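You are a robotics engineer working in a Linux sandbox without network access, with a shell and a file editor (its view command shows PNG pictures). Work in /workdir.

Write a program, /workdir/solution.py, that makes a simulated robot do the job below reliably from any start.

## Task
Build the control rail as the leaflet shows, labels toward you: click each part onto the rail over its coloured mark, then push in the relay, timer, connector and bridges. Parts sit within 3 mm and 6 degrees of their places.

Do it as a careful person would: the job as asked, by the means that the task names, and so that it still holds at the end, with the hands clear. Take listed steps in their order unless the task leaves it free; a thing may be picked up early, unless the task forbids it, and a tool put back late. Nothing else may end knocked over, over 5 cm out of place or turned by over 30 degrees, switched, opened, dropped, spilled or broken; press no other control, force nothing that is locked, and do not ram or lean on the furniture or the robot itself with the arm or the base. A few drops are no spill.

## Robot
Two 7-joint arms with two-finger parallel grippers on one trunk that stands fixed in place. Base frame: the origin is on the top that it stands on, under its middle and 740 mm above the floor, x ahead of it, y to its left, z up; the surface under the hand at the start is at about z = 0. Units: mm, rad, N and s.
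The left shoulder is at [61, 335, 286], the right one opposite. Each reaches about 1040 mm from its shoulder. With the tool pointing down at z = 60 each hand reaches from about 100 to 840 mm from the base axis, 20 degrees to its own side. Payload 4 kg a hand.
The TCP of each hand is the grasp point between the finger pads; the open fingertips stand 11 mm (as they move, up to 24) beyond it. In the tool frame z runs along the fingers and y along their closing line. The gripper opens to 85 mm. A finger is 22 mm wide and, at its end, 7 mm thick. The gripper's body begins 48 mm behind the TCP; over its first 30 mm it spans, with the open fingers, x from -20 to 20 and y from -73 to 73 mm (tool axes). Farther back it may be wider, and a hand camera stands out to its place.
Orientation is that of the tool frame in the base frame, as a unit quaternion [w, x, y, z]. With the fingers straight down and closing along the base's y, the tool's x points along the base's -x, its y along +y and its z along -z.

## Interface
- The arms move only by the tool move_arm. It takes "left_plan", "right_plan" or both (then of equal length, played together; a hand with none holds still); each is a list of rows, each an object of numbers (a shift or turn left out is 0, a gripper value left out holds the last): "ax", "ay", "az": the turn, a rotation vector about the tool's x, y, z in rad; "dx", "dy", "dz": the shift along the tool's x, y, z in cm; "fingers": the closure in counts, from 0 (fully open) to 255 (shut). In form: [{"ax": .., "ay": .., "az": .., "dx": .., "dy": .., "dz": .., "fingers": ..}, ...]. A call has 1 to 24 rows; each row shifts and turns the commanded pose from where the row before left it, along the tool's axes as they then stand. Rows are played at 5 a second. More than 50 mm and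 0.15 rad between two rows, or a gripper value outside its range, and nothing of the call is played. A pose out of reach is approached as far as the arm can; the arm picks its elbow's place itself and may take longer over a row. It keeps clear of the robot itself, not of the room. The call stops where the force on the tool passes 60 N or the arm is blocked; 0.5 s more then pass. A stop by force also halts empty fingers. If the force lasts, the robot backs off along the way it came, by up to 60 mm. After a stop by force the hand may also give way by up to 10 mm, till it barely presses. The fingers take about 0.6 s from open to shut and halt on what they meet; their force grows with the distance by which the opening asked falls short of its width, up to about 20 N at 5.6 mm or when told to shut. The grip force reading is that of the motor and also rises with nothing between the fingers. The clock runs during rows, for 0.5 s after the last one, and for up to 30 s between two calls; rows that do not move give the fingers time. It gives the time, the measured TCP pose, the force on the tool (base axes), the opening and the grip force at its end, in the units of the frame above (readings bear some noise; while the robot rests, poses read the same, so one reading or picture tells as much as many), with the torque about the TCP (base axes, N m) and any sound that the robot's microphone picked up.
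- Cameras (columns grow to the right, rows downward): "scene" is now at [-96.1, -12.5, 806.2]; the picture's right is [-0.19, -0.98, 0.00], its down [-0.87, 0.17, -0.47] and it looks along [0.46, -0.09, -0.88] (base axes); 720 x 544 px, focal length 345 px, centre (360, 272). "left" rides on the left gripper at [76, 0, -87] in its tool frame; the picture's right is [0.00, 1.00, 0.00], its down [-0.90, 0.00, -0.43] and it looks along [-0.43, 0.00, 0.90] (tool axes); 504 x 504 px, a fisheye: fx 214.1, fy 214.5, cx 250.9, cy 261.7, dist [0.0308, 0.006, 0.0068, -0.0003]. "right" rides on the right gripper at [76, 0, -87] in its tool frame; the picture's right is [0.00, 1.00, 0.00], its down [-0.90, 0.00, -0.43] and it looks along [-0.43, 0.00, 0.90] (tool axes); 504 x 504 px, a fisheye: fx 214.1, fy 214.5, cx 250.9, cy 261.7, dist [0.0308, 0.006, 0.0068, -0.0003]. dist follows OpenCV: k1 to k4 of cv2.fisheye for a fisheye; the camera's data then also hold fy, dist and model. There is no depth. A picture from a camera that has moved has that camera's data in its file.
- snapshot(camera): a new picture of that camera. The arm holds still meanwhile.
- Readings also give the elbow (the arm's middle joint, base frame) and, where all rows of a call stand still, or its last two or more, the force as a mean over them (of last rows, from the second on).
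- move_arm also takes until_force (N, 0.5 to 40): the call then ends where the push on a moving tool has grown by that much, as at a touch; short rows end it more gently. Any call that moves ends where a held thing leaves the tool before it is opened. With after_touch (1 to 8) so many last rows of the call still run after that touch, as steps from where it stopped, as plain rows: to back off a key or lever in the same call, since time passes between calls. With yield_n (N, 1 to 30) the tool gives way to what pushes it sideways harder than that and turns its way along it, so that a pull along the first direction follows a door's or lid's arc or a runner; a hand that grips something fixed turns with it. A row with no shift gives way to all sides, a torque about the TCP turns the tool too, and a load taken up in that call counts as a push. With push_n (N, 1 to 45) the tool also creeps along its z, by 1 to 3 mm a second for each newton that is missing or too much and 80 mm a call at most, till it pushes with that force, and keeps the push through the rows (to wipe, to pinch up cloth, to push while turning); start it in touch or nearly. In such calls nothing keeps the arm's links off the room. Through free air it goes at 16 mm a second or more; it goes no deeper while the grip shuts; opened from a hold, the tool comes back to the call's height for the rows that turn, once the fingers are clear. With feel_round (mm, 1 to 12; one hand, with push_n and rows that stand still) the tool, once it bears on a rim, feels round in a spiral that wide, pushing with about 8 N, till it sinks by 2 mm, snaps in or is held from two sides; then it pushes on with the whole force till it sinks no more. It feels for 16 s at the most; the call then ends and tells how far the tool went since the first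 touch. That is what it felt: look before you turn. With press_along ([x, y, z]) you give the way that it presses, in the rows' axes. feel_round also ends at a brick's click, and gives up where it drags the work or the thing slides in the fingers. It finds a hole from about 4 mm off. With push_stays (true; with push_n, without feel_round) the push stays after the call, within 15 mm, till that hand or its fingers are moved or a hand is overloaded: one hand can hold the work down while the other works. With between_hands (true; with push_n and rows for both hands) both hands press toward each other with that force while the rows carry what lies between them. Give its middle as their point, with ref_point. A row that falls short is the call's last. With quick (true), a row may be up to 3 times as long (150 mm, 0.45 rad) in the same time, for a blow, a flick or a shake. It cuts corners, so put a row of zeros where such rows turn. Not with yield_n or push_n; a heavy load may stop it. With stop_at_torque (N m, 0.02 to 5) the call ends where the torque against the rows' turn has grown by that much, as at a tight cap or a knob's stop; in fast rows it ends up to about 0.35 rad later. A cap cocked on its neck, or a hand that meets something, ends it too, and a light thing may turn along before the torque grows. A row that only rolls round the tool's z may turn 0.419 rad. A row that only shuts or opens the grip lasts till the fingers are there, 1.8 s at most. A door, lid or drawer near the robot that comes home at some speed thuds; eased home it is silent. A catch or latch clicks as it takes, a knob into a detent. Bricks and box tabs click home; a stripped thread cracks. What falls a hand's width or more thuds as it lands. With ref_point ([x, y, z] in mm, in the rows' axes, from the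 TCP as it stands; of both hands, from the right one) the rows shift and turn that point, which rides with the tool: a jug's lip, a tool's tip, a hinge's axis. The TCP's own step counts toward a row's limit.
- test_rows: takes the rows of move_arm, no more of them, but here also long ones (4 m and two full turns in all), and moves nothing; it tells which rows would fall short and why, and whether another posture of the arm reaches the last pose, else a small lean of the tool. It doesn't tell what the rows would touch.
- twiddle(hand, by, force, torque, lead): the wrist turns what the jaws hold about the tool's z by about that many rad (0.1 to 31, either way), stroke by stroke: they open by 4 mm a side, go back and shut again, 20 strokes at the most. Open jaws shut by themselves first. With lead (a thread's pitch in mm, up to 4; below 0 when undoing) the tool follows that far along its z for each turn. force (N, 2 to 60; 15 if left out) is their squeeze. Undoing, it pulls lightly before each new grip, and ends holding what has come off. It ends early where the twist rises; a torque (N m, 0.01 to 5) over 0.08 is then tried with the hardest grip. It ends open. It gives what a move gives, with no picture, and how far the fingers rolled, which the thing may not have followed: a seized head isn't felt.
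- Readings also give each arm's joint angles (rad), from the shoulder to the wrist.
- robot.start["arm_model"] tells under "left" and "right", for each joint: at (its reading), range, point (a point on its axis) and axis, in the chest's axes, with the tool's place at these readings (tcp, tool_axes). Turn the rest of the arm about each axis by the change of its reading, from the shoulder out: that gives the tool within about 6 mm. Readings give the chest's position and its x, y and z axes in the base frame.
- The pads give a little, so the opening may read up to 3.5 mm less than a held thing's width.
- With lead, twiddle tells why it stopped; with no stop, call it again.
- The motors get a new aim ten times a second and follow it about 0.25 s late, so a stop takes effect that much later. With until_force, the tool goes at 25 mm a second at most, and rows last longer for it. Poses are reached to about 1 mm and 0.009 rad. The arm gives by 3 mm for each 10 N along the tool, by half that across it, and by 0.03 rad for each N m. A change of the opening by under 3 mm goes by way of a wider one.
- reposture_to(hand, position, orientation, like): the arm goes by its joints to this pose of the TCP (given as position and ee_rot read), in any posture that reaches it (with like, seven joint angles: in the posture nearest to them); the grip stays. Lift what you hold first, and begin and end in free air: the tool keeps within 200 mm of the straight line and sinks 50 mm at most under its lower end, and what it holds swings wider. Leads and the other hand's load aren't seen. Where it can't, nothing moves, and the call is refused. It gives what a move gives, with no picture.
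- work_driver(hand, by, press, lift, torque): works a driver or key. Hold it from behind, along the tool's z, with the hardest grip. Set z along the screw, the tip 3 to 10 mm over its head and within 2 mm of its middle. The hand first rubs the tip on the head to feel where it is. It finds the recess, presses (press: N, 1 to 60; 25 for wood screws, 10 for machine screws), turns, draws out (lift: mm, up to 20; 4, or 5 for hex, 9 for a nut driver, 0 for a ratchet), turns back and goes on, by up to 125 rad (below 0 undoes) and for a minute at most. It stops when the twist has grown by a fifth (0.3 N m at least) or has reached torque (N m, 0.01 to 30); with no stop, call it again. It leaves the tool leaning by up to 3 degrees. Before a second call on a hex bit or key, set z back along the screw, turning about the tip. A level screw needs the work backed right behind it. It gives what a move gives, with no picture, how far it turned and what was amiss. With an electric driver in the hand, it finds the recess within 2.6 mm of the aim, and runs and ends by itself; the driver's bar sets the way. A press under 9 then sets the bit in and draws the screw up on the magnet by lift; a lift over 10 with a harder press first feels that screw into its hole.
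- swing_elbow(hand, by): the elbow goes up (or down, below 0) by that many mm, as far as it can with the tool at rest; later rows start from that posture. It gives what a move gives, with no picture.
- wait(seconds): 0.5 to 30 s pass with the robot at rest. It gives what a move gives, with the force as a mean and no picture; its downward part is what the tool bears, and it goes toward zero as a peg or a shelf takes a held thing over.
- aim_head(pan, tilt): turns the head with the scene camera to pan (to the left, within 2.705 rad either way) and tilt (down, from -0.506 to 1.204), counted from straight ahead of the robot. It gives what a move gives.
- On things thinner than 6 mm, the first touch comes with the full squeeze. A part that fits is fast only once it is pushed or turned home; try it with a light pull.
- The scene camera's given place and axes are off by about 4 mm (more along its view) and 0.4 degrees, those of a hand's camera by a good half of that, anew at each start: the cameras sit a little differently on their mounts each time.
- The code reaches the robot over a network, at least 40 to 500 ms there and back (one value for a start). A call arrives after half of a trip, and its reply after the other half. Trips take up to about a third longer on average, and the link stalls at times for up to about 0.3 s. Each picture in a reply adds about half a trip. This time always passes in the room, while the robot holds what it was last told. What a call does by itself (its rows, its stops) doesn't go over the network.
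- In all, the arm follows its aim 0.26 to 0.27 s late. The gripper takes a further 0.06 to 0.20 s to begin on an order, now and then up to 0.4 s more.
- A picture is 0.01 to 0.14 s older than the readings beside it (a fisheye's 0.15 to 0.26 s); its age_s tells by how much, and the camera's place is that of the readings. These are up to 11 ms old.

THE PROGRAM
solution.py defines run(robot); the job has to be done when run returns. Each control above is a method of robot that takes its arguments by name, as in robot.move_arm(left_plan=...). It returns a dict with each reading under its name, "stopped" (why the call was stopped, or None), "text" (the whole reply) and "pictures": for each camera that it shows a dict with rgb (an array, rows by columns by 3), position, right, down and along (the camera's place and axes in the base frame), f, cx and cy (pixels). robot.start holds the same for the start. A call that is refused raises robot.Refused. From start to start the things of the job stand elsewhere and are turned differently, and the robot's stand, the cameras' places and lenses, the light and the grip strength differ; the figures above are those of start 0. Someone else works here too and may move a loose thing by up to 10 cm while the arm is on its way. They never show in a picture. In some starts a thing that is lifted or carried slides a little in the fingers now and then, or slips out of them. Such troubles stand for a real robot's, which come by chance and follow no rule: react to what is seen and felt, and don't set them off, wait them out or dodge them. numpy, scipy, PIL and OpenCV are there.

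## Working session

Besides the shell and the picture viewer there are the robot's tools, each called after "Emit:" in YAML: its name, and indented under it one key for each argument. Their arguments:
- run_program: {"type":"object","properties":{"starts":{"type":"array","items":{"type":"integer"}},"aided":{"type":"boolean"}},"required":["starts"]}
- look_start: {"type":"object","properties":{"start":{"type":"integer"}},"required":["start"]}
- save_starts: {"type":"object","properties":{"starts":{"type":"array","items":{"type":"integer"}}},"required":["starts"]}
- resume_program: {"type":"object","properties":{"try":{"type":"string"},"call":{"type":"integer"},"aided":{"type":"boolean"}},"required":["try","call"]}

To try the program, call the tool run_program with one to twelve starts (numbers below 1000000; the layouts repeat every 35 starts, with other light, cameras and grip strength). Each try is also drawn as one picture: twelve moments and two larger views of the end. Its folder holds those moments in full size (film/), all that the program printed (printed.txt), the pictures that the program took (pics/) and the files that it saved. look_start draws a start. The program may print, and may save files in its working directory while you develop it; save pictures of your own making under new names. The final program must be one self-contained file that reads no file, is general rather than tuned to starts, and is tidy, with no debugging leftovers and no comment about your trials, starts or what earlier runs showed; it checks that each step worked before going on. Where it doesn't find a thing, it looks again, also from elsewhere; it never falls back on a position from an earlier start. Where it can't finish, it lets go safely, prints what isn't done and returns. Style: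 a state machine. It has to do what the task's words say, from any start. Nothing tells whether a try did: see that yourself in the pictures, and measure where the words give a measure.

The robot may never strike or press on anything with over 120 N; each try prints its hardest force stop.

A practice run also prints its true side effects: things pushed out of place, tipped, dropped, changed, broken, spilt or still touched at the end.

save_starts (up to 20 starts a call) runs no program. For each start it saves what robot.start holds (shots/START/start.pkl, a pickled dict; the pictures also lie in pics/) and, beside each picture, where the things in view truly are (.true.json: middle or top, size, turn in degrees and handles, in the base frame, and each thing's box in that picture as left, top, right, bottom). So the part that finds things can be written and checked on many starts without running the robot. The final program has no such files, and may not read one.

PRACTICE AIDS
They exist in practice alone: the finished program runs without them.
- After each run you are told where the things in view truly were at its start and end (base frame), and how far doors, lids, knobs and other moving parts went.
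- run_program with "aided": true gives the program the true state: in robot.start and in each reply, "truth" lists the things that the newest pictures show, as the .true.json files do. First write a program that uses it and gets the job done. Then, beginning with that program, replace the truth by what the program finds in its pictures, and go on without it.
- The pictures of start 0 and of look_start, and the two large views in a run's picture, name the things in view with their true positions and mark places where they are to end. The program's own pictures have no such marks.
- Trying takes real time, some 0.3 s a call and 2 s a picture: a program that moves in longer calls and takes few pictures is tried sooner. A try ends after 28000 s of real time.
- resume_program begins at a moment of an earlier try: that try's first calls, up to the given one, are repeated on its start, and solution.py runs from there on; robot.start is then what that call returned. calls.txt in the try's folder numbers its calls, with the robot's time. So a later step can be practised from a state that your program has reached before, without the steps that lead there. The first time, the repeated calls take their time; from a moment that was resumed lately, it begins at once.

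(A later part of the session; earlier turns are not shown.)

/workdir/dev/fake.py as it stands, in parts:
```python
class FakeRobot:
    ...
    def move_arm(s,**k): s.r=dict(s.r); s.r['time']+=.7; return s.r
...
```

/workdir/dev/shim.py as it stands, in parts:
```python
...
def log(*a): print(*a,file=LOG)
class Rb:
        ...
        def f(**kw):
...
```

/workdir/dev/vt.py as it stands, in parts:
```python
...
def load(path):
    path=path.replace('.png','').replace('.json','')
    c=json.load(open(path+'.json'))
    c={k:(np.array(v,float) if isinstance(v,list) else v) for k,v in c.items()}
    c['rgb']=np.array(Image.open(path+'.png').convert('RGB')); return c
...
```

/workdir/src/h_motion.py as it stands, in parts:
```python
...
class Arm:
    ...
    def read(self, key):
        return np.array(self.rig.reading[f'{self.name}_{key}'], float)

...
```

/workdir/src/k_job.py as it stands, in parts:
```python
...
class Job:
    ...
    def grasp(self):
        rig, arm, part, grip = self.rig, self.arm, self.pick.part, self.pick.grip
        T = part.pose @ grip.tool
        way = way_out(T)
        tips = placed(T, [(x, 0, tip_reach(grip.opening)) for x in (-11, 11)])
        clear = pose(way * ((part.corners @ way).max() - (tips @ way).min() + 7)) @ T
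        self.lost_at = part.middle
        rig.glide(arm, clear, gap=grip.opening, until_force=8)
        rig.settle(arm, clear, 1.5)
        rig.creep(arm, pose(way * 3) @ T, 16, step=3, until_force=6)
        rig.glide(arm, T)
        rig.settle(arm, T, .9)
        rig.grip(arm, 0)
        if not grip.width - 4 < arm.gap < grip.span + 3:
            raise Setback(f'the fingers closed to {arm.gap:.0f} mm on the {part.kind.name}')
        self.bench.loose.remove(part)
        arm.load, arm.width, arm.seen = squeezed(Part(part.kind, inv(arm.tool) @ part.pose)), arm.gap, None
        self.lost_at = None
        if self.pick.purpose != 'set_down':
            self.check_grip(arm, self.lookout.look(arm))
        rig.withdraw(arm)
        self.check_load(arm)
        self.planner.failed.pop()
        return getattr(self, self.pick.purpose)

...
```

```bash
cd /workdir; cat > dev/L <<'E'
#!/bin/bash
# L run a b
d=/workdir/runs/$1; [ -d $d ] || d=$(ls -d /workdir/runs/$1* | tail -1)
awk -v a=$2 -v b=$3 '{ if ($1 ~ /^[0-9]+$/) n=$1; if (n>=a && n<=b) print }' $d/log.txt | sed 's/  */ /g; s/until_force/uf/; s/move //' | cut -c1-${4:-150}
E
grep -n -B12 -A9 "PRESS red bridge" runs/012_start1/log.txt | sed 's/  */ /g; s/until_force/uf/; s/move //' | cut -c1-130 | head -50; grep -A16 "EXP push" runs/012_start1/log.txt | sed 's/  */ /g' | cut -c1-130
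```

```text
1063- HELD red bridge insert v 115 across -0.3 rot 0.2 slip 0.4/0.5 sup 0.41 true [-0.1 -0. 0.8] tilt 2
1064- 808 1519s r 1x[-0.3 0.2 4.0] [311.1 -84.2 108. ] F [-0.1 -0.2 0.3] g 8.7 23.9 
1065- 809 1520s r 4x[0.0 0.0 0.0] [311. -84.2 108.2] F [ 0.5 -0.3 -0.1] g 8.7 23.3 
1066- 810 1522s r 3x[-0.1 -0.5 2.0] [309.7 -84.5 106.1] F [ 0.1 -0.5 0.3] g 8.7 23.7 
1067- 811 1523s r 3x[-0.0 0.0 2.0] [310.1 -84.4 103.6] F [-0.4 -0.5 -0.4] g 8.7 23.6 
1068- 812 1525s r 3x[-0.0 0.0 2.0] [310.5 -84. 101.3] F [ 0.5 -0.7 -0.4] g 8.7 23.7 
1069- 813 1526s r 3x[-0.0 0.0 2.0] [310.3 -83.9 100.2] F [ 0.5 -0.8 0.4] g 8.7 23.3 
1070- 814 1528s r 3x[-0.0 0.0 2.0] [310.5 -83.7 97.7] F [-0.3 0. 0. ] g 8.7 24.1 
1071- 815 1530s r 3x[-0.5 -0.2 2.0] [310.1 -84.1 95.5] F [-0.5 0.9 -0.4] g 8.7 24.1 
1072- 816 1531s r 3x[-0.0 0.0 2.0] [310.4 -84. 93.6] F [0.4 1.3 1.4] g 8.7 23.8 
1073- 817 1533s r 3x[-0.0 0.0 2.0] [310.5 -83.7 93.7] F [-0.7 0.3 6.1] g 8.7 24.6 heard: snap
1074- 818 1534s r 1x[0.1 -0.1 -2.4] [310.6 -84.1 93.8] F [0.1 2.7 0.5] g 8.7 24.1 
1075: PRESS red bridge right True snap 1 [-0.3 0.3 0.4]
1076-release red bridge cpu 64
1077- EXP pull
1078- 819 1536s r 4x[0.0 0.0 0.0] [310.6 -84.1 93.8] F [0.2 2.9 0.2] g 8.7 23.8 
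1079- 820 1537s r 4x[0.0 -0.0 -2.0] [310.2 -84. 96.4] F [-0.2 0.7 -0.1] g 8.7 24.2 
1080- 821 1539s r 4x[0.0 0.0 -2.0] [310. -83.9 97.3] F [-0.1 -0.5 0.3] g 8.7 24.5 
1081- 822 1541s r 7x[-0.0 -0.0 7.0] [310. -84.4 93.8] F [-0.5 1.2 5. ] g 8.7 23.5 
1082- 823 1542s r 1x[0.0 0.0 -3.0] [310. -84.3 94.3] F [0.2 0.4 0. ] g 8.7 23.8 
1083- 824 1544s r 1x[0.0 0.0 0.0] f209 [309.9 -84.2 94.5] F [-0.4 0.5 0.1] g 15.3 0.0 
1084- 825 1545s r 4x[0.1 0.0 -22.0] [309.6 -85. 116.6] F [-0.1 -0.8 -0.1] g 15.3 0.0 
--
1139- 866 1631s r 3x[0.0 -0.0 2.0] [ 310.6 -110.4 104.8] F [-0.4 -0.6 -0.8] g 8.7 23.5 
1140- 867 1632s r 3x[0.0 -0.0 2.0] [ 310.3 -110.4 102.7] F [ 0. 0.4 -0.2] g 8.7 23.5 
1141- 868 1634s r 3x[-0.3 -0.3 2.0] [ 310.3 -110.4 100.7] F [-0.5 0.1 1.2] g 8.7 23.3 
1142- 869 1635s r 3x[-0.3 -0.3 2.0] [ 310.4 -109.2 98.8] F [0.2 0. 0.2] g 8.7 23.7 
1143- 870 1637s r 3x[0.5 -0.2 2.0] [ 310.7 -110.3 96.6] F [-1.9 1. -0.3] g 8.7 23.7 
1144- 871 1638s r 3x[0.0 -0.0 2.0] [ 310.8 -110.2 94.8] F [-1.3 0.4 0.3] g 8.7 23.7 
1145- 872 1640s r 3x[0.0 -0.0 2.0] [ 310.6 -110.1 93.6] F [-1.3 0.8 2.8] g 8.7 23.8 
1146- 873 1641s r 3x[0.0 0.0 2.0] [ 310.8 -110.1 93.4] F [-2.4 -0.6 8.5] g 8.7 23.3 
1147- 874 1643s r 3x[0.0 0.0 2.0] [ 311. -110. 93.3] F [-3.1 -0.9 12.1] g 8.7 23.8 
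1148- 875 1645s r 3x[0.1 0.2 2.0] [ 310.9 -109.9 93.3] F [-3. -1.1 15.6] g 8.7 23.8 
1149- 876 1646s r 3x[0.2 0.2 2.0] [ 310.9 -109.8 93.2] F [-3.6 -2.6 21. ] g 8.7 23.9 
1150- 877 1647s r 1x[0.3 0.2 -8.3] [ 310.9 -110.1 93.2] F [-1. 2.5 1.4] g 8.7 23.7 
1151: PRESS red bridge right True snap 0 [ 0.2 0.2 -0.2]
1152-release red bridge cpu 65
1153- EXP pull
1154- 878 1649s r 4x[0.0 0.0 0.0] [ 310.9 -110.1 93.3] F [-0.4 1.8 0.1] g 8.7 23.9 
1155- 879 1651s r 4x[-0.0 -0.0 -2.0] [ 310.6 -110.1 94.5] F [ 1.4 2.2 -0.3] g 8.7 24.1 
1156- 880 1653s r 4x[-0.0 -0.0 -2.0] [ 310.7 -110.2 96.6] F [ 0.4 2.8 -1.5] g 8.7 23.5 
1157- 881 1655s r 7x[0.1 0.1 7.0] [ 310.7 -110. 93.2] F [ 0.1 -0.3 8.4] g 8.7 23.8 
1158- 882 1656s r 1x[-0.0 -0.0 -3.0] [ 310.7 -110.1 93.2] F [ 0.2 2.3 -1.1] g 8.7 23.9 
1159- 883 1658s r 1x[0.0 0.0 0.0] f211 [ 310.7 -111.2 93.2] F [0.5 0.2 0.6] g 15.1 0.1 
1160- 884 1659s r 4x[0.0 -0.0 -22.0] [ 311.3 -111.3 115.7] F [-0.7 0.4 0.5] g 15.1 0.1 
 EXP push
 887 1664s move r 1x[0.0 0.0 0.0] f255 [ 310.9 -110.9 124.3] F [ 0.3 -0.9 0.4] g 0.2 19.7 
 888 1666s move r 1x[-1.7 0.3 20.6] {'until_force': 5} [ 310.5 -108.5 102.5] F [-0.3 0.8 -1.7] g 0.2 19.0 
 889 1667s move r 1x[0.6 -0.2 -0.9] [ 310.2 -109.9 103.4] F [-0.5 0. 0.4] g 0.2 19.5 
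 890 1668s move r 1x[-0.4 -0.3 -0.1] [ 310.1 -109.8 103.3] F [1. 0. 1.2] g 0.2 19.6 
 891 1669s move r 1x[-0.3 -0.3 -0.2] [ 310.5 -108.7 103.2] F [ 0.2 0. -0.2] g 0.2 19.2 
 892 1671s move r 3x[-0.0 0.0 2.5] [ 310.5 -108.8 101.3] F [ 0.2 0.6 -0.2] g 0.2 19.4 
 893 1672s move r 3x[-0.0 0.0 2.5] [ 311. -108.7 99.3] F [-0.8 0.2 3.2] g 0.2 14.1 
 894 1674s move r 3x[0.0 0.0 2.5] [ 311. -108.7 99.2] F [-1.4 -1.3 8.4] g 0.2 14.4 
 895 1676s move r 3x[0.0 0.0 2.5] [ 311. -108.8 99.2] F [-2.6 0.4 11.8] g 0.2 14.5 
 896 1677s move r 3x[0.0 0.0 2.5] [ 311.1 -108.8 99.1] F [-4.2 -2. 19.1] g 0.2 14.1 
 897 1679s move r 3x[0.0 0.0 2.5] [ 311.1 -108.8 99.1] F [-4.4 -2.8 25.1] g 0.2 14.1 
 898 1680s move r 3x[0.0 0.0 2.5] [ 311.1 -108.7 99. ] F [-5.3 -4. 31.1] g 0.2 13.9 
 899 1682s move r 3x[-0.0 0.0 2.5] [ 311.1 -108.8 99. ] F [-5.9 -4. 37.8] g 0.2 14.1 
 900 1683s move r 4x[-0.0 -0.2 -25.0] [ 310.8 -109.1 109.3] F [ 0. -0.4 0.2] g 0.2 19.1 
 901 1685s move r 1x[1.7 -0.2 -15.2] [ 311.1 -111.1 124.2] F [0.1 0. 0.5] g 0.2 19.7 
 902 1687s move r 1x[0.0 0.0 0.0] f0 [ 311.1 -111.2 123.7] F [ 0. 1.4 -0.5] g 84.6 0.1 
```

```bash
cd /workdir; cat > /tmp/br.py <<'E'
import re,sys,glob
for s in (1,4,7,9,11,15,17):
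    L=open(f'/workdir/runs/012_start{s}/log.txt').read().split('\n')
    for i,l in enumerate(L):
        if 'PRESS' in l and 'bridge' in l and 'True' in l:
            def zf(x):
                m=re.findall(r'\[([^\]]*)\]',x); p=m[-2].split(); f=m[-1].split(); return '%s/%s%s'%(p[2],f[2],'*' if 'snap' in x else '')
            print(s,re.sub(' +',' ',l[9:]),'|',' '.join(zf(x) for x in L[i-6:i] if ' move ' in x),'| pull',' '.join(zf(x) for x in L[i+3:i+8]))
        if 'EXP push' in l: print('     push',' '.join(zf(x) for x in L[i+4:i+16] if ' move ' in x))
E
python /tmp/br.py; cat runs/012_start1/printed.txt | tail -5; ls runs/012_start1 | grep -v pkl
```

```text
1 red bridge right True snap 1 [-0.3 0.3 0.4] | 100.2/0.4 97.7/0. 95.5/-0.4 93.6/1.4 93.7/6.1* 93.8/0.5 | pull 93.8/0.2 96.4/-0.1 97.3/0.3 93.8/5. 94.3/0.
1 red bridge right True snap 0 [ 0.2 0.2 -0.2] | 93.6/2.8 93.4/8.5 93.3/12.1 93.3/15.6 93.2/21. 93.2/1.4 | pull 93.3/0.1 94.5/-0.3 96.6/-1.5 93.2/8.4 93.2/-1.1
     push 103.3/1.2 103.2/-0.2 101.3/-0.2 99.3/3.2 99.2/8.4 99.2/11.8 99.1/19.1 99.1/25.1 99./31.1 99./37.8 109.3/0.2 124.2/0.5
1 blue bridge right True snap 0 [-0.1 0.2 0.6] | 94.1/2.4 94.1/5.9 94./10. 93.9/15.7 93.9/21.3 93.9/3.9 | pull 93.9/3.3 94.8/0.4 96.9/-0.6 93.7/7.4 93.7/0.4
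4 red bridge right True snap 0 [-0.1 -0.2 0.3] | 94.3/7.7 94.3/10.7 94.2/14.1 93.7/17.4 93.6/21.5 93.7/5.4 | pull 93.7/6.6 93.6/3.3 93.9/0. 93.8/10.2 93.9/5.4
4 red bridge right True snap 0 [ 0.3 -0.3 -0.3] | 92.8/6.5 92.8/8.6 92.8/14.2 92.8/16.3 92.7/20.8 92.8/5.6 | pull 92.8/5.7 92.5/0. 92.7/-0.4 92.4/10. 92.4/5.6
     push 99.5/3.2 99.4/8.6 99.4/12.6 99.4/15.8 99.3/21.4 99.3/28.3 99.2/30.6 99.2/34.9 99.2/40.2 102.8/-0.1 123.9/-0.5 124.6/-0.3
4 blue bridge right True snap 0 [-0.5 0.1 -0.6] | 93.2/4.4 93.1/9.9 93.1/13.6 93./17.4 92.9/21.7 92.9/5.5 | pull 92.9/5.7 92.9/-0.2 95.3/0.2 93./7.9 93./2.4
7 red bridge right True snap 0 [-0.1 0.2 0.4] | 94./1.6 93.9/8.8 93.9/14.2 93.5/17.8 93.4/23.9 94.2/0.1 | pull 94.4/0. 96.1/-1.1 98.4/-0.5 93.5/4.7 94./-1.
7 red bridge left True snap 0 [0.9 0.3 0.7] | 94./10.2 93.9/13.7 93.9/14.9 93.9/18. 93.8/21.8 93.8/6.7 | pull 93.8/6.3 94./4.6 94./0.9 93.9/11.7 93.9/7.9
     push 99.6/2.3 99.6/5.8 99.5/8.6 99.5/14.3 99.5/17.3 99.4/20.1 99.4/24.7 99.4/27.3 99.3/31.4 99.3/34.5 99.3/39.7 99.4/0.4
7 blue bridge left True snap 0 [-0.1 -0.2 -0.5] | 92.7/9.9 92.7/13.3 92.7/16.1 92.6/19.6 92.6/21.3 92.6/9.1 | pull 92.6/9.5 92.6/6.8 92.7/3.5 92.7/13.9 92.7/11.6
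9 red bridge left True snap 1 [-1. 0.8 0.1] | 94./2.9 94./6.5 93.9/10.4 93.9/13.3 93.9/18.3* 94./3.5 | pull 94./5. 94.1/0.8 95.8/-0.1 94.2/7.1 94.3/3.1
9 red bridge right True snap 0 [ 0.9 0.1 -1.1] | 93./6.1 93./10.3 93./15.1 92.7/19.2 91.7/26.1 92.5/-0.3 | pull 92.6/-1. 94.2/-1.3 95.9/-2.3 91.5/5. 93.4/-0.9
     push 103.3/-0.5 101./0.5 99.5/1.6 99.3/7.8 99.3/16.1 99.2/24.1 99.2/26.1 99.1/35.7 99./43.6 108.2/0. 123.6/0.5 123.2/0.3
9 blue bridge left True snap 0 [ 0.2 0.6 -1.2] | 91.9/8.2 91.9/9.3 91.9/12.7 91.9/17.6 91.9/21.4 91.9/6.1 | pull 91.9/6.6 91.9/3.5 92.9/-0.9 92./8.1 92./3.
11 red bridge right True snap 0 [ 1.2 -0.1 0.2] | 93.6/0.7 92.9/4.7 92.9/10.7 92.8/16.3 92.8/21.4 93.5/-0.7 | pull 93.8/-0.7 95.9/0.2 98.1/-0.3 92.9/0.2 94.5/-0.9
11 red bridge right True snap 0 [0.1 0.5 0.5] | 95.3/-0.6 94./-1.2 94./8.1 94.1/13.8 94.1/20.2 94.2/1.3 | pull 94.2/0.9 95.6/-0.6 98.3/-0.4 94./5.6 94.9/0.1
     push 105.5/0.3 105.5/-0.3 103.3/-0.3 101.3/0.4 99.4/2.6 99.3/8.3 99.3/14.6 99.2/23.3 99.1/30.7 99.1/38. 110.9/-0.6 122.1/0.2
11 blue bridge left True snap 0 [0.1 0.3 0.3] | 94.2/8.7 94.2/12.5 94.2/16.8 94.1/17.4 94.1/20.6 94.1/7.9 | pull 94.1/8.9 94.1/4.5 94.1/3. 94.1/12.4 94.1/6.7
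15 red bridge left True snap 0 [ 0.6 -0.3 -0.9] | 93./7.9 93./12.6 93./16.1 92.9/20.1 92.9/21.4 93./5.4 | pull 93./5.2 93./2.4 93.2/-1.5 93.1/12.6 93.1/6.1
15 red bridge left True snap 0 [ 0.4 -0. -0.8] | 92.4/11.8 92.4/14.8 92.4/16.5 92.4/19.7 92.4/22.2 92.4/8.1 | pull 92.4/8.3 92.4/5. 92.3/2.7 92.3/15. 92.3/10.
     push 100.9/-0.5 99.5/2.8 99.4/7.8 99.4/12. 99.3/16.2 99.3/21.7 99.3/23.6 99.2/28.3 99.2/32.5 99.1/39.2 102.7/-0.2 124.1/-0.6
15 blue bridge right True snap 0 [-0.5 -0. 0.7] | 95.5/3. 95.4/7. 95.4/12.5 95./16.7 94.6/20.8 94.7/-0.2 | pull 94.7/-0.2 96.3/-0.8 98.6/-1.1 94.8/7.5 94.9/3.
17 red bridge right True snap 0 [ 0.3 -0. 1.3] | 95./-0.1 94.8/5.6 94.7/9.9 94.7/14.5 94.6/19.7 94.7/0.8 | pull 94.7/0.1 96.3/-0.4 98.6/-0.1 94.6/7.7 94.6/0.3
17 red bridge right True snap 0 [0.4 0.2 0.2] | 94./5.5 93.9/9.6 93.8/15.2 93.7/20.4 93.6/24.6 93.7/2.8 | pull 93.9/3. 94.5/-0.9 96./-1. 93.8/9.8 93.9/3.6
     push 102.5/-0.1 99.9/1.1 99.6/3.5 99.5/10.1 99.4/16.9 99.4/20.8 99.2/29.1 99.2/33.4 99.2/38.4 107.1/0.1 123.2/0.7 123./-0.1
17 blue bridge right True snap 0 [-0. 0.3 1.7] | 95./5.2 94.9/10.6 94.7/14.8 94.7/16.9 94.6/23.8 94.7/-0.8 | pull 94.8/-0.5 96./-0.3 97.8/-0.1 94.7/8. 94.8/0.6
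The control rail is built.
sim 1810 s, cpu 67 s, calls 965, views 130
calls.txt
film
film.png
log.txt
pics
printed.txt
solution.py
```

```bash
cd /workdir; sed -n '812,820p' runs/012_start1/calls.txt | cut -c1-200; grep -c REFUSED runs/012_start1/log.txt
cat > dev/ex6.py <<'E'
import numpy as np
from scipy.spatial.transform import Rotation
def run(robot):
    S=dict(r=robot.start); H='right'
    LOG=open('log.txt','w')
    def mv(d=(0,0,0),t=(0,0,0),rest=3,tag='',**kw):
        r=S['r']; R=Rotation.from_quat(np.roll(r[H+'_ee_rot'],-1)).as_matrix()
        row=dict(zip(('dx','dy','dz','ax','ay','az'),np.r_[R.T@np.array(d,float)/10,R.T@np.radians(t)].tolist()))
        r=S['r']=robot.move_arm(**{H+'_plan':[row]+[{'dz':0.}]*rest},**kw)
        h=[l for l in r['text'].split('\n') if l.startswith('heard')]
        print(tag,d,t if any(t) else '',r[H+'_position'],r[H+'_force'],r[H+'_torque'],h or '',r['stopped'] or '',file=LOG,flush=True)
        return bool(h)
    F=lambda:S['r'][H+'_force'][2]
    def down(n,tag,step=.7):
        for i in range(25):
            if mv((0,0,-step),tag=tag): return True
            if F()>n: return False
    def up(tag):
        z=S['r'][H+'_position'][2]
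        for i in range(40):
            mv((0,0,.4 if F()<2 else 1),tag=tag)
            if S['r'][H+'_position'][2]>z+2 or F()<-12: break
    mv(tag='start')
    for k in range(3):
        s=down(9,'down%d'%k)
        if not s:
            for d,t in [((.5,0,0),(0,0,0)),((-1,0,0),(0,0,0)),((.5,.5,0),(0,0,0)),((0,-1,0),(0,0,0)),((0,.5,0),(0,0,2)),((0,0,0),(0,0,-4)),((0,0,0),(2,0,2)),((0,0,0),(-4,0,0)),((0,0,0),(2,2,0)),((0,0,0),(0,-4,0)),((0,0,0),(0,2,0))]:
                mv(d,t,tag='wiggle')
        up('up%d'%k)
E
cp dev/ex6.py solution.py
```

```text
812 1524.9 s move_arm
813 1526.4 s move_arm
814 1527.9 s move_arm
815 1529.5 s move_arm
816 1531.1 s move_arm
817 1532.7 s move_arm
818 1533.8 s move_arm
819 1535.5 s move_arm
820 1537.1 s move_arm
1
```

Emit:
resume_program:
  try: "012_start1"
  call: 816

```text
start 1: the program ran to its end; ended at 1640 s after 69 calls; force stops 0; side effects: rail bridge is still touched; picture: runs/013_start1/film.png
truly, at the start (base frame, mm): red bridge middle [528.0, 210.0, 5.0], turned 169.0 degrees; red bridge middle [166.0, -113.0, 5.0], turned 56.0 degrees; blue bridge middle [641.0, 181.0, 5.0], turned 85.0 degrees; power supply middle [423.0, -115.0, 28.0], turned 157.0 degrees; circuit breaker middle [161.0, -243.0, 32.0], turned 4.0 degrees; black relay socket middle [205.0, -380.0, 14.0], turned -20.0 degrees; teal timer socket middle [362.0, -545.0, 14.0], turned 14.0 degrees; grey rail terminal middle [111.0, 77.0, 23.0], turned 45.0 degrees; grey rail terminal middle [199.0, 65.0, 23.0], turned 103.0 degrees; grey rail terminal middle [475.0, 189.0, 23.0], turned -139.0 degrees; grey rail terminal middle [404.0, 17.0, 23.0], turned 160.0 degrees; blue rail terminal middle [471.0, 366.0,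 23.0], turned 147.0 degrees; blue rail terminal middle [409.0, 353.0, 23.0], turned 58.0 degrees; green rail terminal middle [180.0, 140.0, 23.0], turned 12.0 degrees; green rail terminal middle [89.0, 142.0, 23.0], turned 170.0 degrees; end stop middle [152.0, 280.0, 19.0], turned 31.0 degrees
truly, at the end (base frame, mm): red bridge middle [310.0, -85.0, 65.0], turned 90.0 degrees; red bridge middle [166.0, -113.0, 5.0], turned 56.0 degrees; blue bridge middle [641.0, 181.0, 5.0], turned 85.0 degrees; power supply middle [310.0, 12.0, 42.0], turned -90.0 degrees; circuit breaker middle [310.0, -18.0, 45.0], turned -90.0 degrees; black relay socket middle [310.0, -39.0, 28.0], turned 90.0 degrees; teal timer socket middle [310.0, -61.0, 28.0], turned 90.0 degrees; grey rail terminal middle [310.0, -115.0, 38.0], turned -90.0 degrees; grey rail terminal middle [310.0, -78.0, 37.0], turned 90.0 degrees; grey rail terminal middle [310.0, -103.0, 37.0], turned -89.0 degrees; grey rail terminal middle [310.0, -90.0, 37.0], turned 90.0 degrees; blue rail terminal middle [310.0, -127.0, 37.0], turned 90.0 degrees; blue rail terminal middle [310.0, -140.0, 37.0], turned -90.0 degrees; green rail terminal middle [310.0, -152.0, 37.0], turned -90.0 degrees; green rail terminal middle [310.0, -165.0, 37.0], turned 90.0 degrees; end stop middle [310.0, -176.0, 33.0], turned -90.0 degrees
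```

```bash
cd /workdir; cat runs/013_start1/log.txt | sed 's/, /,/g' | cut -c1-110
```

```text
start (0,0,0)  [310.8,-83.9,94.4] [-0.7,-0.2,3.4] [-0.02,0.0,0.01]  
down0 (0,0,-0.7)  [310.8,-84.6,93.8] [-0.7,0.4,3.0] [0.01,0.02,0.02] ['heard: snap'] 
up0 (0,0,1)  [309.7,-84.2,93.7] [0.8,0.9,-0.6] [-0.01,-0.02,0.03]  
up0 (0,0,0.4)  [309.9,-84.3,94.9] [-0.3,-0.8,-0.5] [0.0,-0.03,0.02]  
up0 (0,0,0.4)  [309.9,-84.3,94.9] [0.6,0.3,0.5] [0.0,-0.01,-0.02]  
up0 (0,0,0.4)  [309.9,-84.3,94.9] [-0.4,0.1,-0.4] [0.02,-0.01,-0.02]  
up0 (0,0,0.4)  [309.8,-84.4,95.9] [0.1,-0.1,-0.3] [-0.05,0.0,-0.01]  
down1 (0,0,-0.7)  [309.8,-84.3,94.7] [1.1,-0.6,-1.0] [0.03,0.04,0.0]  
down1 (0,0,-0.7)  [309.8,-84.3,94.7] [0.4,0.4,0.0] [0.0,0.0,-0.03]  
down1 (0,0,-0.7)  [310.1,-84.4,93.8] [1.2,-0.3,0.6] [0.04,-0.01,0.0]  
down1 (0,0,-0.7)  [309.9,-85.0,93.8] [0.4,1.9,2.7] [0.05,-0.02,0.0]  
down1 (0,0,-0.7)  [310.0,-84.9,93.8] [-0.4,-0.6,6.1] [0.01,-0.02,0.01]  
down1 (0,0,-0.7)  [310.0,-84.8,93.8] [-0.9,-2.3,7.7] [-0.01,0.02,0.01]  
down1 (0,0,-0.7)  [310.1,-84.7,93.8] [-0.5,-2.7,8.2] [0.01,-0.01,-0.01]  
down1 (0,0,-0.7)  [310.1,-84.6,93.8] [-0.9,-1.7,10.5] [-0.01,0.0,-0.01]  
wiggle (0.5,0,0)  [310.2,-84.6,93.8] [-2.4,-1.4,10.3] [0.01,0.05,0.01]  
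wiggle (-1,0,0)  [310.2,-84.6,93.8] [-1.5,-1.4,10.0] [0.03,0.01,0.03]  
wiggle (0.5,0.5,0)  [310.2,-84.5,93.8] [0.0,-0.6,8.0] [0.0,0.05,0.01]  
wiggle (0,-1,0)  [310.3,-84.5,93.8] [-0.4,-1.1,7.8] [0.05,0.02,-0.01]  
wiggle (0,0.5,0) (0,0,2) [310.3,-84.2,93.9] [0.0,-2.4,10.9] [-0.07,0.01,-0.01]  
wiggle (0,0,0) (0,0,-4) [310.1,-83.8,93.9] [-0.7,-1.5,10.9] [0.03,0.03,0.0]  
wiggle (0,0,0) (2,0,2) [309.9,-84.8,94.0] [-0.9,-0.6,8.7] [-0.18,0.08,-0.03]  
wiggle (0,0,0) (-4,0,0) [310.3,-83.1,94.0] [-2.1,-0.4,9.4] [0.08,0.06,-0.01]  
wiggle (0,0,0) (2,2,0) [311.4,-84.1,93.7] [-0.2,-0.2,8.2] [0.09,0.0,0.01]  
wiggle (0,0,0) (0,-4,0) [309.5,-84.0,93.6] [-1.4,-1.2,9.9] [0.0,0.11,0.01]  
wiggle (0,0,0) (0,2,0) [310.6,-83.8,93.7] [0.9,-0.4,10.1] [0.0,-0.08,0.03]  
up1 (0,0,1)  [310.6,-83.8,93.7] [1.0,-1.1,7.5] [0.02,-0.06,-0.02]  
up1 (0,0,1)  [310.4,-84.0,93.7] [0.6,0.1,5.4] [0.04,-0.1,0.0]  
up1 (0,0,1)  [310.0,-84.2,93.7] [1.9,0.3,1.8] [0.06,-0.05,0.0]  
up1 (0,0,0.4)  [310.1,-84.3,93.8] [0.9,0.4,1.4] [-0.01,-0.05,-0.01]  
up1 (0,0,0.4)  [310.1,-84.2,93.8] [1.6,0.0,-0.6] [0.01,-0.03,-0.03]  
up1 (0,0,0.4)  [310.1,-84.2,93.8] [0.5,-0.3,1.3] [0.0,0.0,0.0]  
up1 (0,0,0.4)  [310.1,-84.2,93.8] [0.2,0.5,0.1] [0.01,0.01,0.0]  
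up1 (0,0,0.4)  [310.1,-84.4,94.8] [0.9,-0.1,0.0] [0.03,-0.03,0.01]  
up1 (0,0,0.4)  [310.1,-84.4,94.8] [-0.2,0.0,0.1] [-0.02,-0.03,0.0]  
up1 (0,0,0.4)  [310.2,-85.0,95.6] [0.6,0.9,0.7] [-0.02,-0.04,0.01]  
up1 (0,0,0.4)  [310.2,-85.0,95.6] [-0.3,-0.4,0.3] [0.05,0.01,0.02]  
up1 (0,0,0.4)  [310.2,-85.0,95.6] [0.3,0.3,-0.6] [-0.02,0.01,0.0]  
up1 (0,0,0.4)  [310.2,-85.2,96.5] [-0.1,0.4,0.4] [-0.02,0.02,0.02]  
down2 (0,0,-0.7)  [310.1,-84.9,95.6] [1.6,-0.4,-0.8] [0.0,0.02,0.03]  
down2 (0,0,-0.7)  [310.2,-85.0,94.7] [0.0,0.1,-1.0] [-0.01,0.01,0.0]  
down2 (0,0,-0.7)  [310.2,-85.0,94.7] [0.6,-0.7,0.1] [-0.03,-0.01,0.01]  
down2 (0,0,-0.7)  [310.2,-83.9,93.8] [0.3,-0.5,0.5] [0.02,0.0,-0.01]  
down2 (0,0,-0.7)  [310.2,-84.0,93.8] [0.2,-0.4,0.9] [0.0,0.02,0.01]  
down2 (0,0,-0.7)  [310.2,-83.9,93.7] [0.2,0.7,2.1] [0.0,-0.02,0.0]  
down2 (0,0,-0.7)  [310.3,-84.0,93.7] [-0.5,1.0,5.0] [0.01,0.03,-0.04]  
down2 (0,0,-0.7)  [310.3,-84.1,93.7] [-0.4,-0.4,7.2] [0.03,0.07,-0.01]  
down2 (0,0,-0.7)  [310.4,-83.9,93.7] [-2.5,-1.4,9.6] [0.03,0.02,0.02]  
wiggle (0.5,0,0)  [310.4,-84.0,93.7] [-1.9,0.6,7.1] [0.02,0.02,0.03]  
wiggle (-1,0,0)  [310.4,-83.8,93.7] [0.5,-1.8,6.7] [-0.01,-0.03,-0.01]  
wiggle (0.5,0.5,0)  [310.3,-83.8,93.7] [-0.5,-1.4,6.5] [-0.03,-0.03,0.01]  
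wiggle (0,-1,0)  [310.4,-84.0,93.7] [-0.6,0.9,6.3] [0.01,0.03,0.01]  
wiggle (0,0.5,0) (0,0,2) [310.6,-84.2,93.7] [0.4,-0.5,7.0] [0.03,0.02,-0.01]  
wiggle (0,0,0) (0,0,-4) [310.8,-84.4,93.8] [-0.9,0.5,6.6] [0.02,0.01,0.05]  
wiggle (0,0,0) (2,0,2) [310.9,-84.8,93.8] [-1.7,-1.3,7.8] [-0.19,0.04,0.0]  
wiggle (0,0,0) (-4,0,0) [310.7,-83.2,94.0] [-0.8,1.5,6.3] [0.13,0.03,0.02]  
wiggle (0,0,0) (2,2,0) [311.9,-84.2,93.6] [0.1,-0.7,8.7] [0.01,-0.01,0.0]  
wiggle (0,0,0) (0,-4,0) [309.9,-84.1,93.8] [-1.4,0.9,6.8] [0.04,0.07,0.0]  
wiggle (0,0,0) (0,2,0) [310.7,-84.2,93.8] [1.2,0.1,6.7] [0.04,0.0,-0.01]  
up2 (0,0,1)  [310.7,-84.2,93.8] [0.5,0.2,4.1] [0.01,-0.04,0.01]  
up2 (0,0,1)  [310.6,-84.2,93.8] [0.2,0.2,4.8] [0.0,-0.03,0.01]  
up2 (0,0,1)  [310.3,-84.4,93.9] [-0.7,-0.8,1.1] [0.02,-0.01,-0.01]  
up2 (0,0,0.4)  [310.5,-84.2,93.9] [-0.1,0.6,1.4] [-0.02,-0.02,-0.03]  
up2 (0,0,0.4)  [310.4,-84.9,93.9] [0.5,1.8,-0.3] [0.06,-0.02,0.0]  
up2 (0,0,0.4)  [310.5,-85.2,94.5] [-0.3,0.7,0.1] [0.04,-0.01,-0.03]  
up2 (0,0,0.4)  [310.5,-85.2,94.6] [-0.6,0.7,0.6] [0.0,0.0,0.0]  
up2 (0,0,0.4)  [310.2,-85.0,95.6] [-0.6,-0.1,0.4] [0.0,0.0,-0.02]  
up2 (0,0,0.4)  [310.2,-85.0,95.6] [0.6,0.5,0.8] [-0.04,0.02,-0.01]  
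up2 (0,0,0.4)  [310.3,-85.0,96.6] [0.0,0.8,-0.5] [-0.01,0.0,0.02]  
```

```bash
cd /workdir; for s in 1 4 7 9 11 15 17; do echo "== $s: $(grep -c heard runs/012_start$s/log.txt)"; awk '/^[a-z]/{st=$1" "$2" "$3} /heard/{ if (st !~ /^insert/ || $0 !~ /snap/) print st, $0}' runs/012_start$s/log.txt | sed 's/  */ /g' | cut -c1-160; done
python - <<'E'
import re
for s in (1,9):
    L=open(f'/workdir/runs/012_start{s}/log.txt').read().split('\n')
    for i,l in enumerate(L):
        if 'PRESS' in l:
            def zf(x):
                m=re.findall(r'\[([^\]]*)\]',x); p=m[-2].split(); f=m[-1].split(); return '%s/%s%s'%(p[2],f[2],'*' if 'snap' in x else '')
            fit=[x for x in L[i:i+40] if 'FIT' in x]
            print(s,re.sub(' +',' ',l[9:]),'|',' '.join(zf(x) for x in L[i-6:i] if ' move ' in x),re.sub(' +',' ',fit[0].split('true')[-1]) if fit else '')
E
```

```text
== 1: 18
insert end stop 567 1023s move r 1x[-0.3 0.0 0.0] [ 310.1 -184.2 59.4] F [-0.4 3.4 -0.1] g 30.0 24.1 heard: pop
== 4: 16
== 7: 16
== 9: 18
insert red bridge 808 1149s move l 3x[-0.7 -0.3 2.0] [309.1 -85.8 104.6] F [0.9 0.8 0. ] g 8.7 23.6 heard: pop
== 11: 16
== 15: 16
== 17: 16
1 power supply left True snap 1 [-0. -1.2 0.2] | 72.8/-1.1 70.8/-1. 68.4/-0.2 67.6/0.7 66.5/2.5* 66.5/0.6  [-0.3 -1.3 0.3]
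1 breaker left True snap 1 [ 1.1 -0.9 0.1] | 85.9/0.8 83.9/0.5 81./0.3 80.2/1.7 79.4/4.2* 79.4/0.  [ 0.6 -1.3 0.1]
1 black socket left True snap 1 [ 1.2 -1.4 0.6] | 44.3/0.7 43.8/2.5 43.3/6.1 41.7/7.6 38.4/4.8* 38.5/-0.7  [ 0.2 -1.4 0.4]
1 teal socket right True snap 1 [ 0.1 -0.4 -0.3] | 40.4/-0.2 38.4/0.3 38.3/2.4 38.2/9.3 38.1/12.1* 38.1/3.1  [-0.8 -0.7 0.4]
1 grey terminal right True snap 1 [-1.3 -0. 0.1] | 75.1/-0.3 73.4/0.5 72.3/-0.4 71.3/3.6 70.6/6.1* 70.5/-0.1  [-0.8 -0.7 0.4]
1 grey terminal right True snap 1 [-0.8 -0.4 -0.1] | 78.5/-0.6 75.9/-0.6 73.8/0.1 71.8/0. 70.3/1.1* 70.3/-1.2  [-0.5 -0.5 0.4]
1 grey terminal left True snap 1 [-0.7 -1.1 -0.1] | 76.5/0.4 74.1/-0.8 72./-0.8 71.6/2.5 70.2/3.8* 70.2/-0.1  [ 0.7 -1.3 0.4]
1 grey terminal right True snap 1 [-0.2 -0.4 0.2] | 78.2/0.1 76.2/-0.9 74.3/-0.1 71.7/-0.6 69.7/-1.4* 69.7/-0.4  [-0.4 -0.4 0.4]
1 blue terminal left True snap 1 [ 0.3 -1.1 -0.2] | 75.5/-0.6 74.4/-0.2 71.7/0.8 70.7/2. 69.8/5.1* 69.8/1.2  [-0.1 -1.6 0.4]
1 blue terminal left True snap 1 [ 1.4 -1.2 0.1] | 75.8/0.9 74./0.5 72.9/0.9 70.5/1.2 69.7/6.* 69.7/2.3  [ 0.5 -1.5 0.4]
1 green terminal right True snap 1 [-0.5 -0.6 0. ] | 76.7/-0.6 75.4/0.1 73.6/-0.2 71.6/0.2 70.6/3.2* 70.6/2.  [-0.8 -0.5 0.4]
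1 green terminal right True snap 1 [-0.3 -0.2 -0.1] | 77.3/0.2 75.2/-0.6 73.6/0.3 71.3/-1. 69.4/0.2* 69.4/0.4  [ 0. -0.8 0.4]
1 end stop right True snap 1 [-1.3 -0.6 0.3] | 67.3/0.4 64.7/0.3 63./-0.3 60.8/-0.1 59.4/0.2* 59.4/-0.1  [-0.4 -1. 0.5]
1 relay left True snap 1 [ 0.8 -0.7 -0.4] | 75.6/2.5 74.4/5.6 73.5/6.6 72.3/8.7 69.7/6.3* 69.7/4.  FIT relay tool 0.0 seen -0.7 None
1 timer right True snap 1 [-0.7 0.2 0.9] | 92.2/2.4 91.7/4.6 90.5/6.4 89.6/8.6 87.5/7.1* 87.4/2.2  FIT timer tool 0.0 seen -0.7 None
1 connector right True snap 1 [-0.4 0.4 0.8] | 105.2/2. 104.4/5.6 103./7.1 100.9/6.9 99./8.2* 99./0.8  FIT connector tool 0.0 seen -0.2 None
1 red bridge right True snap 1 [-0.3 0.3 0.4] | 100.2/0.4 97.7/0. 95.5/-0.4 93.6/1.4 93.7/6.1* 93.8/0.5  [ 0.2 -0.4 -0.8]
1 red bridge right True snap 0 [ 0.2 0.2 -0.2] | 93.6/2.8 93.4/8.5 93.3/12.1 93.3/15.6 93.2/21. 93.2/1.4  [-0.8 0.1 -0.8]
1 blue bridge right True snap 0 [-0.1 0.2 0.6] | 94.1/2.4 94.1/5.9 94./10. 93.9/15.7 93.9/21.3 93.9/3.9  [-0.4 -0.3 -0.8]
9 power supply right True snap 1 [1.3 0.4 0.2] | 70./-2.4 69./-0.3 67./1.9 66.9/4.7 66./6.3* 66./2.5  [0.1 0.8 0.3]
9 breaker left True snap 1 [-0.3 0.8 0.1] | 86.2/-1.3 83.8/-1. 81.8/-0.7 81.5/2.9 80.3/4.2* 80.3/2.7  [-0.4 1. 0.1]
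9 black socket right True snap 1 [ 1.2 0.4 -0.5] | 42.4/9.1 41.9/11.9 41.2/14.2 39.2/12.1 37.6/14.1* 37.6/1.6  [0.9 0.8 0.4]
9 teal socket right True snap 1 [-0.4 0.5 -0.2] | 43.5/5.3 42.7/8.7 41.6/10.9 40.8/12.8 37.7/12.1* 37.7/0.2  [0.6 0.6 0.4]
9 grey terminal right True snap 1 [-0.3 0.4 -0.1] | 78.1/-1.1 75.7/-0.2 72.9/-0.1 71.7/-0.2 70.6/3.2* 70.6/-0.1  [0.6 0.8 0.4]
9 grey terminal right True snap 1 [0.1 0.9 0.2] | 75.4/-0.8 72.8/0. 70.8/0.3 70.6/3. 69.7/5.1* 69.7/2.2  [-0.1 0.9 0.4]
9 grey terminal left True snap 1 [-0.8 0.8 -0. ] | 77.5/-0.6 74.2/-0.1 71.7/-0.6 71.3/2.5 70.5/6.1* 70.5/1.1  [-0.5 1.2 0.4]
9 grey terminal left True snap 1 [0.7 0.9 0. ] | 76.7/-1.2 74.6/-0.1 73.6/3.1 71.5/2. 70.3/3.* 70.3/1.9  [-0.7 1. 0.4]
9 blue terminal left True snap 1 [0.6 0.7 0.3] | 76.2/-0.3 72.8/0.4 71./-0.7 70.8/3.4 70.1/5.2* 70.1/1.4  [-0.1 1. 0.4]
9 blue terminal left True snap 1 [1.2 0.7 0.3] | 76.9/0.4 74.3/0.2 74.3/0.7 73.2/2.4 70.2/1.1* 70.2/0.4  [-0.7 1.2 0.4]
9 green terminal right True snap 1 [-0. 0.4 -0.1] | 76.8/-0.4 74.2/0.2 71.7/0. 70.9/2.9 69.7/4.4* 69.7/-0.1  [0.4 1.4 0.4]
9 green terminal right True snap 1 [ 0.7 0.5 -0.1] | 76.3/0.2 73.5/-0.4 71.7/-0.1 70.3/2.1 69.1/2.6* 69.1/-0.5  [0.6 0.3 0.4]
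9 end stop right True snap 1 [0.2 0.5 0.1] | 67.3/0.8 64.9/-1.1 63.2/-0.3 61.5/-0.1 59.3/-0.7* 59.3/-0.4  [0.3 0.2 0.5]
9 relay left True snap 1 [ 0.4 0.2 -0.3] | 74.3/3.5 73.5/5.4 72.8/7.3 70.8/6.2 69./8.3* 69./-0.2  FIT relay tool 0.0 seen 0.4 None
9 timer left True snap 1 [0.1 0.7 0.6] | 91.2/3. 90.5/5.2 89.2/7.9 88.4/9.8 86.2/6.6* 86.2/2.3  FIT timer tool 0.0 seen -0.0 None
9 connector right True snap 1 [1. 0.8 2.3] | 109.3/1.5 108.6/4.2 107.5/5.1 106.1/8.6 104.2/7.2* 104.1/2.5  FIT connector tool 0.0 seen 1.5 None
9 red bridge left True snap 1 [-1. 0.8 0.1] | 94./2.9 94./6.5 93.9/10.4 93.9/13.3 93.9/18.3* 94./3.5  [-0. 0.3 -0.8]
9 red bridge right True snap 0 [ 0.9 0.1 -1.1] | 93./6.1 93./10.3 93./15.1 92.7/19.2 91.7/26.1 92.5/-0.3  [ 0.2 0.2 -0.8]
9 blue bridge left True snap 0 [ 0.2 0.6 -1.2] | 91.9/8.2 91.9/9.3 91.9/12.7 91.9/17.6 91.9/21.4 91.9/6.1  [-0.3 0.5 -0.8]
```

```bash
cd /workdir; dev/L 012_start1 556 571 130; dev/L 012_start9 803 820 130; grep -l "heard: pop" runs/*/log.txt; grep -h -o "heard: .*" runs/*/log.txt | sort | uniq -c
```

```text
 556 1008s r 1x[0.0 0.0 0.0] [ 310.1 -188.6 75.9] F [-1. 1. -0.3] g 30.0 23.9 
insert end stop cpu 48
 view 88 right
 HELD end stop insert v 88 across 0.7 rot 0.4 slip 0.8/1.1 sup 0.63 true [1.2 0.3 0.3] tilt 1
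 558 1009s r 1x[-1.9 -0.5 2.8] [ 310.9 -187.3 73.4] F [ 0.9 0.1 -0.6] g 30.0 23.7 
 559 1011s r 4x[0.0 0.0 0.0] [ 310.9 -187.3 73.6] F [0.3 0. 0.2] g 30.0 23.9 
 560 1013s r 3x[-0.9 0.1 2.0] [ 310.9 -187.4 71.4] F [-0.3 0. -0.3] g 30.0 23.9 
 561 1014s r 3x[-0.9 0.1 2.0] [ 310.7 -186.4 69.3] F [-0.1 -0.1 -0.4] g 30.0 23.9 
 562 1016s r 3x[-0.6 0.0 2.0] [ 311.1 -186.4 67.3] F [0.3 0. 0.4] g 30.0 24.2 
 563 1017s r 3x[-0.6 0.3 2.0] [ 310.4 -185.7 64.7] F [-0.2 0.2 0.3] g 30.0 23.5 
 564 1019s r 3x[-0.0 -0.0 2.0] [ 310.2 -184.8 63. ] F [-0.9 0. -0.3] g 30.0 23.8 
 565 1020s r 3x[0.5 -0.3 2.0] [ 310.5 -185. 60.8] F [-0.8 2.2 -0.1] g 30.0 23.5 
 566 1022s r 3x[-0.0 -0.0 2.0] [ 310.1 -184.2 59.4] F [-0.2 3.3 0.2] g 30.0 23.9 heard: snap
 567 1023s r 1x[-0.3 0.0 0.0] [ 310.1 -184.2 59.4] F [-0.4 3.4 -0.1] g 30.0 24.1 heard: pop
 PRESS end stop right True snap 1 [-1.3 -0.6 0.3]
release end stop cpu 48
 568 1024s r 1x[0.0 0.0 0.0] f147 [ 310.3 -185. 59.3] F [-0.1 0.2 0.3] g 36.2 0.1 
 569 1026s r 4x[-0.0 0.0 -22.0] [ 310.3 -184.9 81.9] F [-0.4 -0.5 0.4] g 36.2 0.1 
 570 1028s r 4x[-0.1 -0.0 -40.4] [ 310.6 -185.1 122.1] F [0.4 0.2 0.9] g 36.2 0.2 
 571 1029s r 1x[0.0 0.0 0.0] f0 [ 310.4 -185.2 121.8] F [0.4 0.5 0.3] g 85.2 0.0 
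verify relay cpu 48
 view 89 right
 FIT end stop tool -1.4 seen -0.4 true [-0.4 -1. 0.5]
plan relay cpu 48
approach relay cpu 50
 803 1144s l 1x[0.0 0.0 0.0] [309.2 -86.2 112.6] F [-0.4 0.5 -0.1] g 8.7 23.7 
insert red bridge cpu 53
 view 117 left
 HELD red bridge insert v 117 across -0.7 rot 1.7 slip 1.0/0.7 sup 0.54 true [-0.6 -0.3 0.5] tilt 1
 805 1145s l 1x[0.3 -0.5 4.7] [309.3 -86.3 107.9] F [-0.8 -0.4 0. ] g 8.7 23.7 
 806 1147s l 4x[0.0 0.0 0.0] [309.2 -86. 108.2] F [-1.5 0.8 0.3] g 8.7 23.9 
 807 1148s l 3x[0.0 0.0 2.0] [309.1 -84.9 105.7] F [-0.2 0.5 -0.7] g 8.7 23.6 
 808 1149s l 3x[-0.7 -0.3 2.0] [309.1 -85.8 104.6] F [0.9 0.8 0. ] g 8.7 23.6 heard: pop
 809 1150s l 3x[0.0 -0.0 2.0] [309.1 -85.5 103.4] F [1. 3.2 3.1] g 8.7 24.1 
 810 1152s l 3x[0.2 0.2 2.0] [309.6 -85.1 99.4] F [0.5 1.6 0.3] g 8.7 23.5 
 811 1153s l 3x[-0.0 0.0 2.0] [309.3 -85. 97.3] F [1.1 3.9 1.2] g 8.7 24.2 
 812 1154s l 3x[0.3 0.2 2.0] [309.4 -84.9 95.7] F [1.3 2.2 1.6] g 8.7 23.6 
 813 1155s l 3x[0.1 0.2 2.0] [309.5 -85. 94. ] F [0.4 2.3 2.9] g 8.7 23.3 
 814 1156s l 3x[0.0 0.0 2.0] [309.7 -85.1 94. ] F [-0.1 3.6 6.5] g 8.7 24.5 
 815 1158s l 3x[0.2 0.1 2.0] [309.6 -85. 93.9] F [-0.4 6.3 10.4] g 8.7 23.6 
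 816 1159s l 3x[0.6 0.1 2.0] [309.5 -85. 93.9] F [-0.7 3.8 13.3] g 8.7 23.6 
 817 1160s l 3x[0.2 0.1 2.0] [309.6 -85. 93.9] F [-3.5 7.7 18.3] g 8.7 24.1 heard: snap
 818 1161s l 1x[0.6 -0.2 -7.0] [309.5 -84.9 94. ] F [1.7 1.5 3.5] g 8.7 24.0 
 PRESS red bridge left True snap 1 [-1. 0.8 0.1]
release red bridge cpu 53
 EXP pull
 819 1162s l 4x[0.0 0.0 0.0] [309.5 -84.9 94. ] F [0. 2.1 5. ] g 8.7 24.2 
 820 1164s l 4x[-0.0 0.0 -2.0] [309.2 -84.9 94.1] F [ 1.8 -1.1 0.8] g 8.7 23.8 
runs/012_start1/log.txt
runs/012_start6/log.txt
runs/012_start9/log.txt
      4 heard: pop
    142 heard: snap
      1 heard: snap'] 
      1 heard: thud
```

```bash
cd /workdir; cat > /tmp/t1.py <<'E'
import pickle,glob,sys
run=sys.argv[1]; a,b=int(sys.argv[2]),int(sys.argv[3])
last=None
for f in sorted(glob.glob(f'/workdir/runs/{run}/v*.pkl')):
    c=pickle.load(open(f,'rb'))
    if a<=c['call']<=b:
        T=sorted([t for t in c['truth'] if 'centre' in t and abs(t['centre'][0]-310)<8 and 25<t['centre'][2]<50 and 'rail' in t['name'] or t['name']=='end stop' and t['centre'][2]>30],key=lambda t:-t['centre'][1])
        s=' '.join('%s%d/%d/%d/%d'%(t['name'][:2],*t['centre'],t['tilt']) for t in T).replace('310/','')
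        if s!=last: print(c['call'],c['state'],s)
        last=s
print(c['truth'][5])
E
python /tmp/t1.py 012_start1 400 965; python /tmp/t1.py 012_start9 780 850
```

```text
415 verify gr-78/37/0 gr-90/37/0 gr-103/37/0 gr-115/37/0 bl-127/37/0
449 verify gr-78/37/0 gr-90/37/0 gr-103/37/0 gr-115/37/0 bl-127/37/0 bl-140/37/0
486 verify gr-78/37/0 gr-90/37/0 gr-103/37/0 gr-115/37/0 bl-127/37/0 bl-140/37/0 gr-152/37/0
519 verify gr-78/37/0 gr-90/37/0 gr-103/37/0 gr-115/37/0 bl-127/37/0 bl-140/37/0 gr-152/37/0 gr-165/37/0
552 carry gr-78/37/0 gr-90/37/0 gr-103/37/0 gr-115/37/0 bl-127/37/0 bl-140/37/0 gr-152/37/0 gr-165/37/0 en311/-177/118/0
557 insert gr-78/37/0 gr-90/37/0 gr-103/37/0 gr-115/37/0 bl-127/37/0 bl-140/37/0 gr-152/37/0 gr-165/37/0 en-181/49/1
572 verify gr-78/37/0 gr-90/37/0 gr-103/37/0 gr-115/37/0 bl-127/37/0 bl-140/37/0 gr-152/37/0 gr-165/37/0 en-176/33/0
772 verify gr-78/37/0 gr-90/37/0 gr-103/37/0 gr-115/37/0 bl-128/37/0 bl-140/37/0 gr-152/37/0 gr-165/37/0 en-176/33/0
{'name': 'black relay socket', 'centre': [311.0, -39.0, 28.0], 'size': [22.0, 56.0, 28.0], 'yaw': 90.0, 'tilt': 1, 'foot_top_z': [13.0, 42.0]}
785 hand_over gr-78/37/0 gr-90/37/0 gr-103/37/0 gr-115/37/0 bl-128/37/0 bl309/-140/37/0 gr309/-152/37/0 gr309/-165/37/0 en309/-176/33/0
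828 verify gr-78/37/0 gr-90/37/0 gr-103/37/0 gr-115/37/0 bl309/-128/37/0 bl309/-140/37/0 gr309/-152/37/0 gr309/-165/37/0 en309/-176/33/0
{'name': 'black relay socket', 'centre': [310.0, -38.0, 28.0], 'size': [22.0, 56.0, 28.0], 'yaw': -90.0, 'tilt': 0, 'foot_top_z': [13.0, 42.0]}
```

```bash
cd /workdir; grep -n -E "heard|PRESS|SETBACK|FIT" runs/012_start6/log.txt | sed 's/  */ /g' | cut -c1-130 | head -30
```

```text
118: 106 174s move r 3x[-0.7 0.0 2.0] [310.3 -89.1 66. ] F [-1.8 2.3 2.7] g 56.1 23.6 heard: snap
120: PRESS power supply right True snap 1 [-1. 0.2 0.1]
128: FIT power supply tool -1.2 seen -0.1 true [-1.4 -0.1 0.3]
158:SETBACK the breaker has slid in the hand
210: 173 263s move r 3x[0.0 -0.0 2.0] [ 310.2 -123.8 80.3] F [ 0. -0.5 4.4] g 36.1 24.2 heard: snap
212: PRESS breaker right True snap 1 [-0.1 -0. -0. ]
220: FIT breaker tool -0.1 seen 0.2 true [-0.9 -0.1 0.1]
287: 232 353s move r 3x[-0.2 -0.1 2.0] [ 310.4 -142.3 38.2] F [-0.6 -3.4 10.1] g 56.4 23.8 heard: snap
289: PRESS black socket right True snap 1 [ 0.2 0.2 -0. ]
297: FIT black socket tool 0.2 seen 0.8 true [-1. -0.4 0.4]
344: 276 414s move l 4x[0.0 -0.0 -3.0] [ 309.9 -165. 37.8] F [ 1.9 -2.6 0.9] g 56.0 23.3 heard: snap
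345: PRESS teal socket left False snap 1 [ 0. -0.7 -0.3]
346: 277 416s move l 4x[0.1 -0.0 -14.3] [ 309. -164.3 52. ] F [-0.2 -0.5 -0.6] g 56.0 23.5 heard: pop
366: 296 438s move l 4x[0.0 -0.0 -3.0] [ 310.3 -165.1 37.7] F [ 2.7 -0.7 1.9] g 56.0 23.4 heard: snap
367: PRESS teal socket left False snap 1 [-1.1 -0.3 -0.4]
368: 297 439s move l 4x[0.0 -0.0 -14.4] [ 308.8 -164.5 49.6] F [-0.2 0.4 -0.4] g 56.0 23.9 heard: pop
389: PRESS teal socket left False snap 0 [ 0.8 -1.2 -0.5]
411: PRESS teal socket left False snap 0 [ 0.7 0.8 -0.5]
415:SETBACK the teal socket does not go in
426:SETBACK something is in the way of the teal socket
434: 352 515s repo l [190.8 -63. 123.4] F [ 0.2 0. -1.1] g 50.2 2.7 heard: thud
435:SETBACK the teal socket has slipped from the grip
472:SETBACK the fingers closed to 22 mm on the teal socket
502:SETBACK the teal socket is not where it was
528:SETBACK the teal socket is not where it was
553:SETBACK the teal socket is not where it was
578:SETBACK the teal socket is not where it was
604:SETBACK the teal socket is not where it was
629:SETBACK the teal socket is not where it was
654:SETBACK the teal socket is not where it was
```

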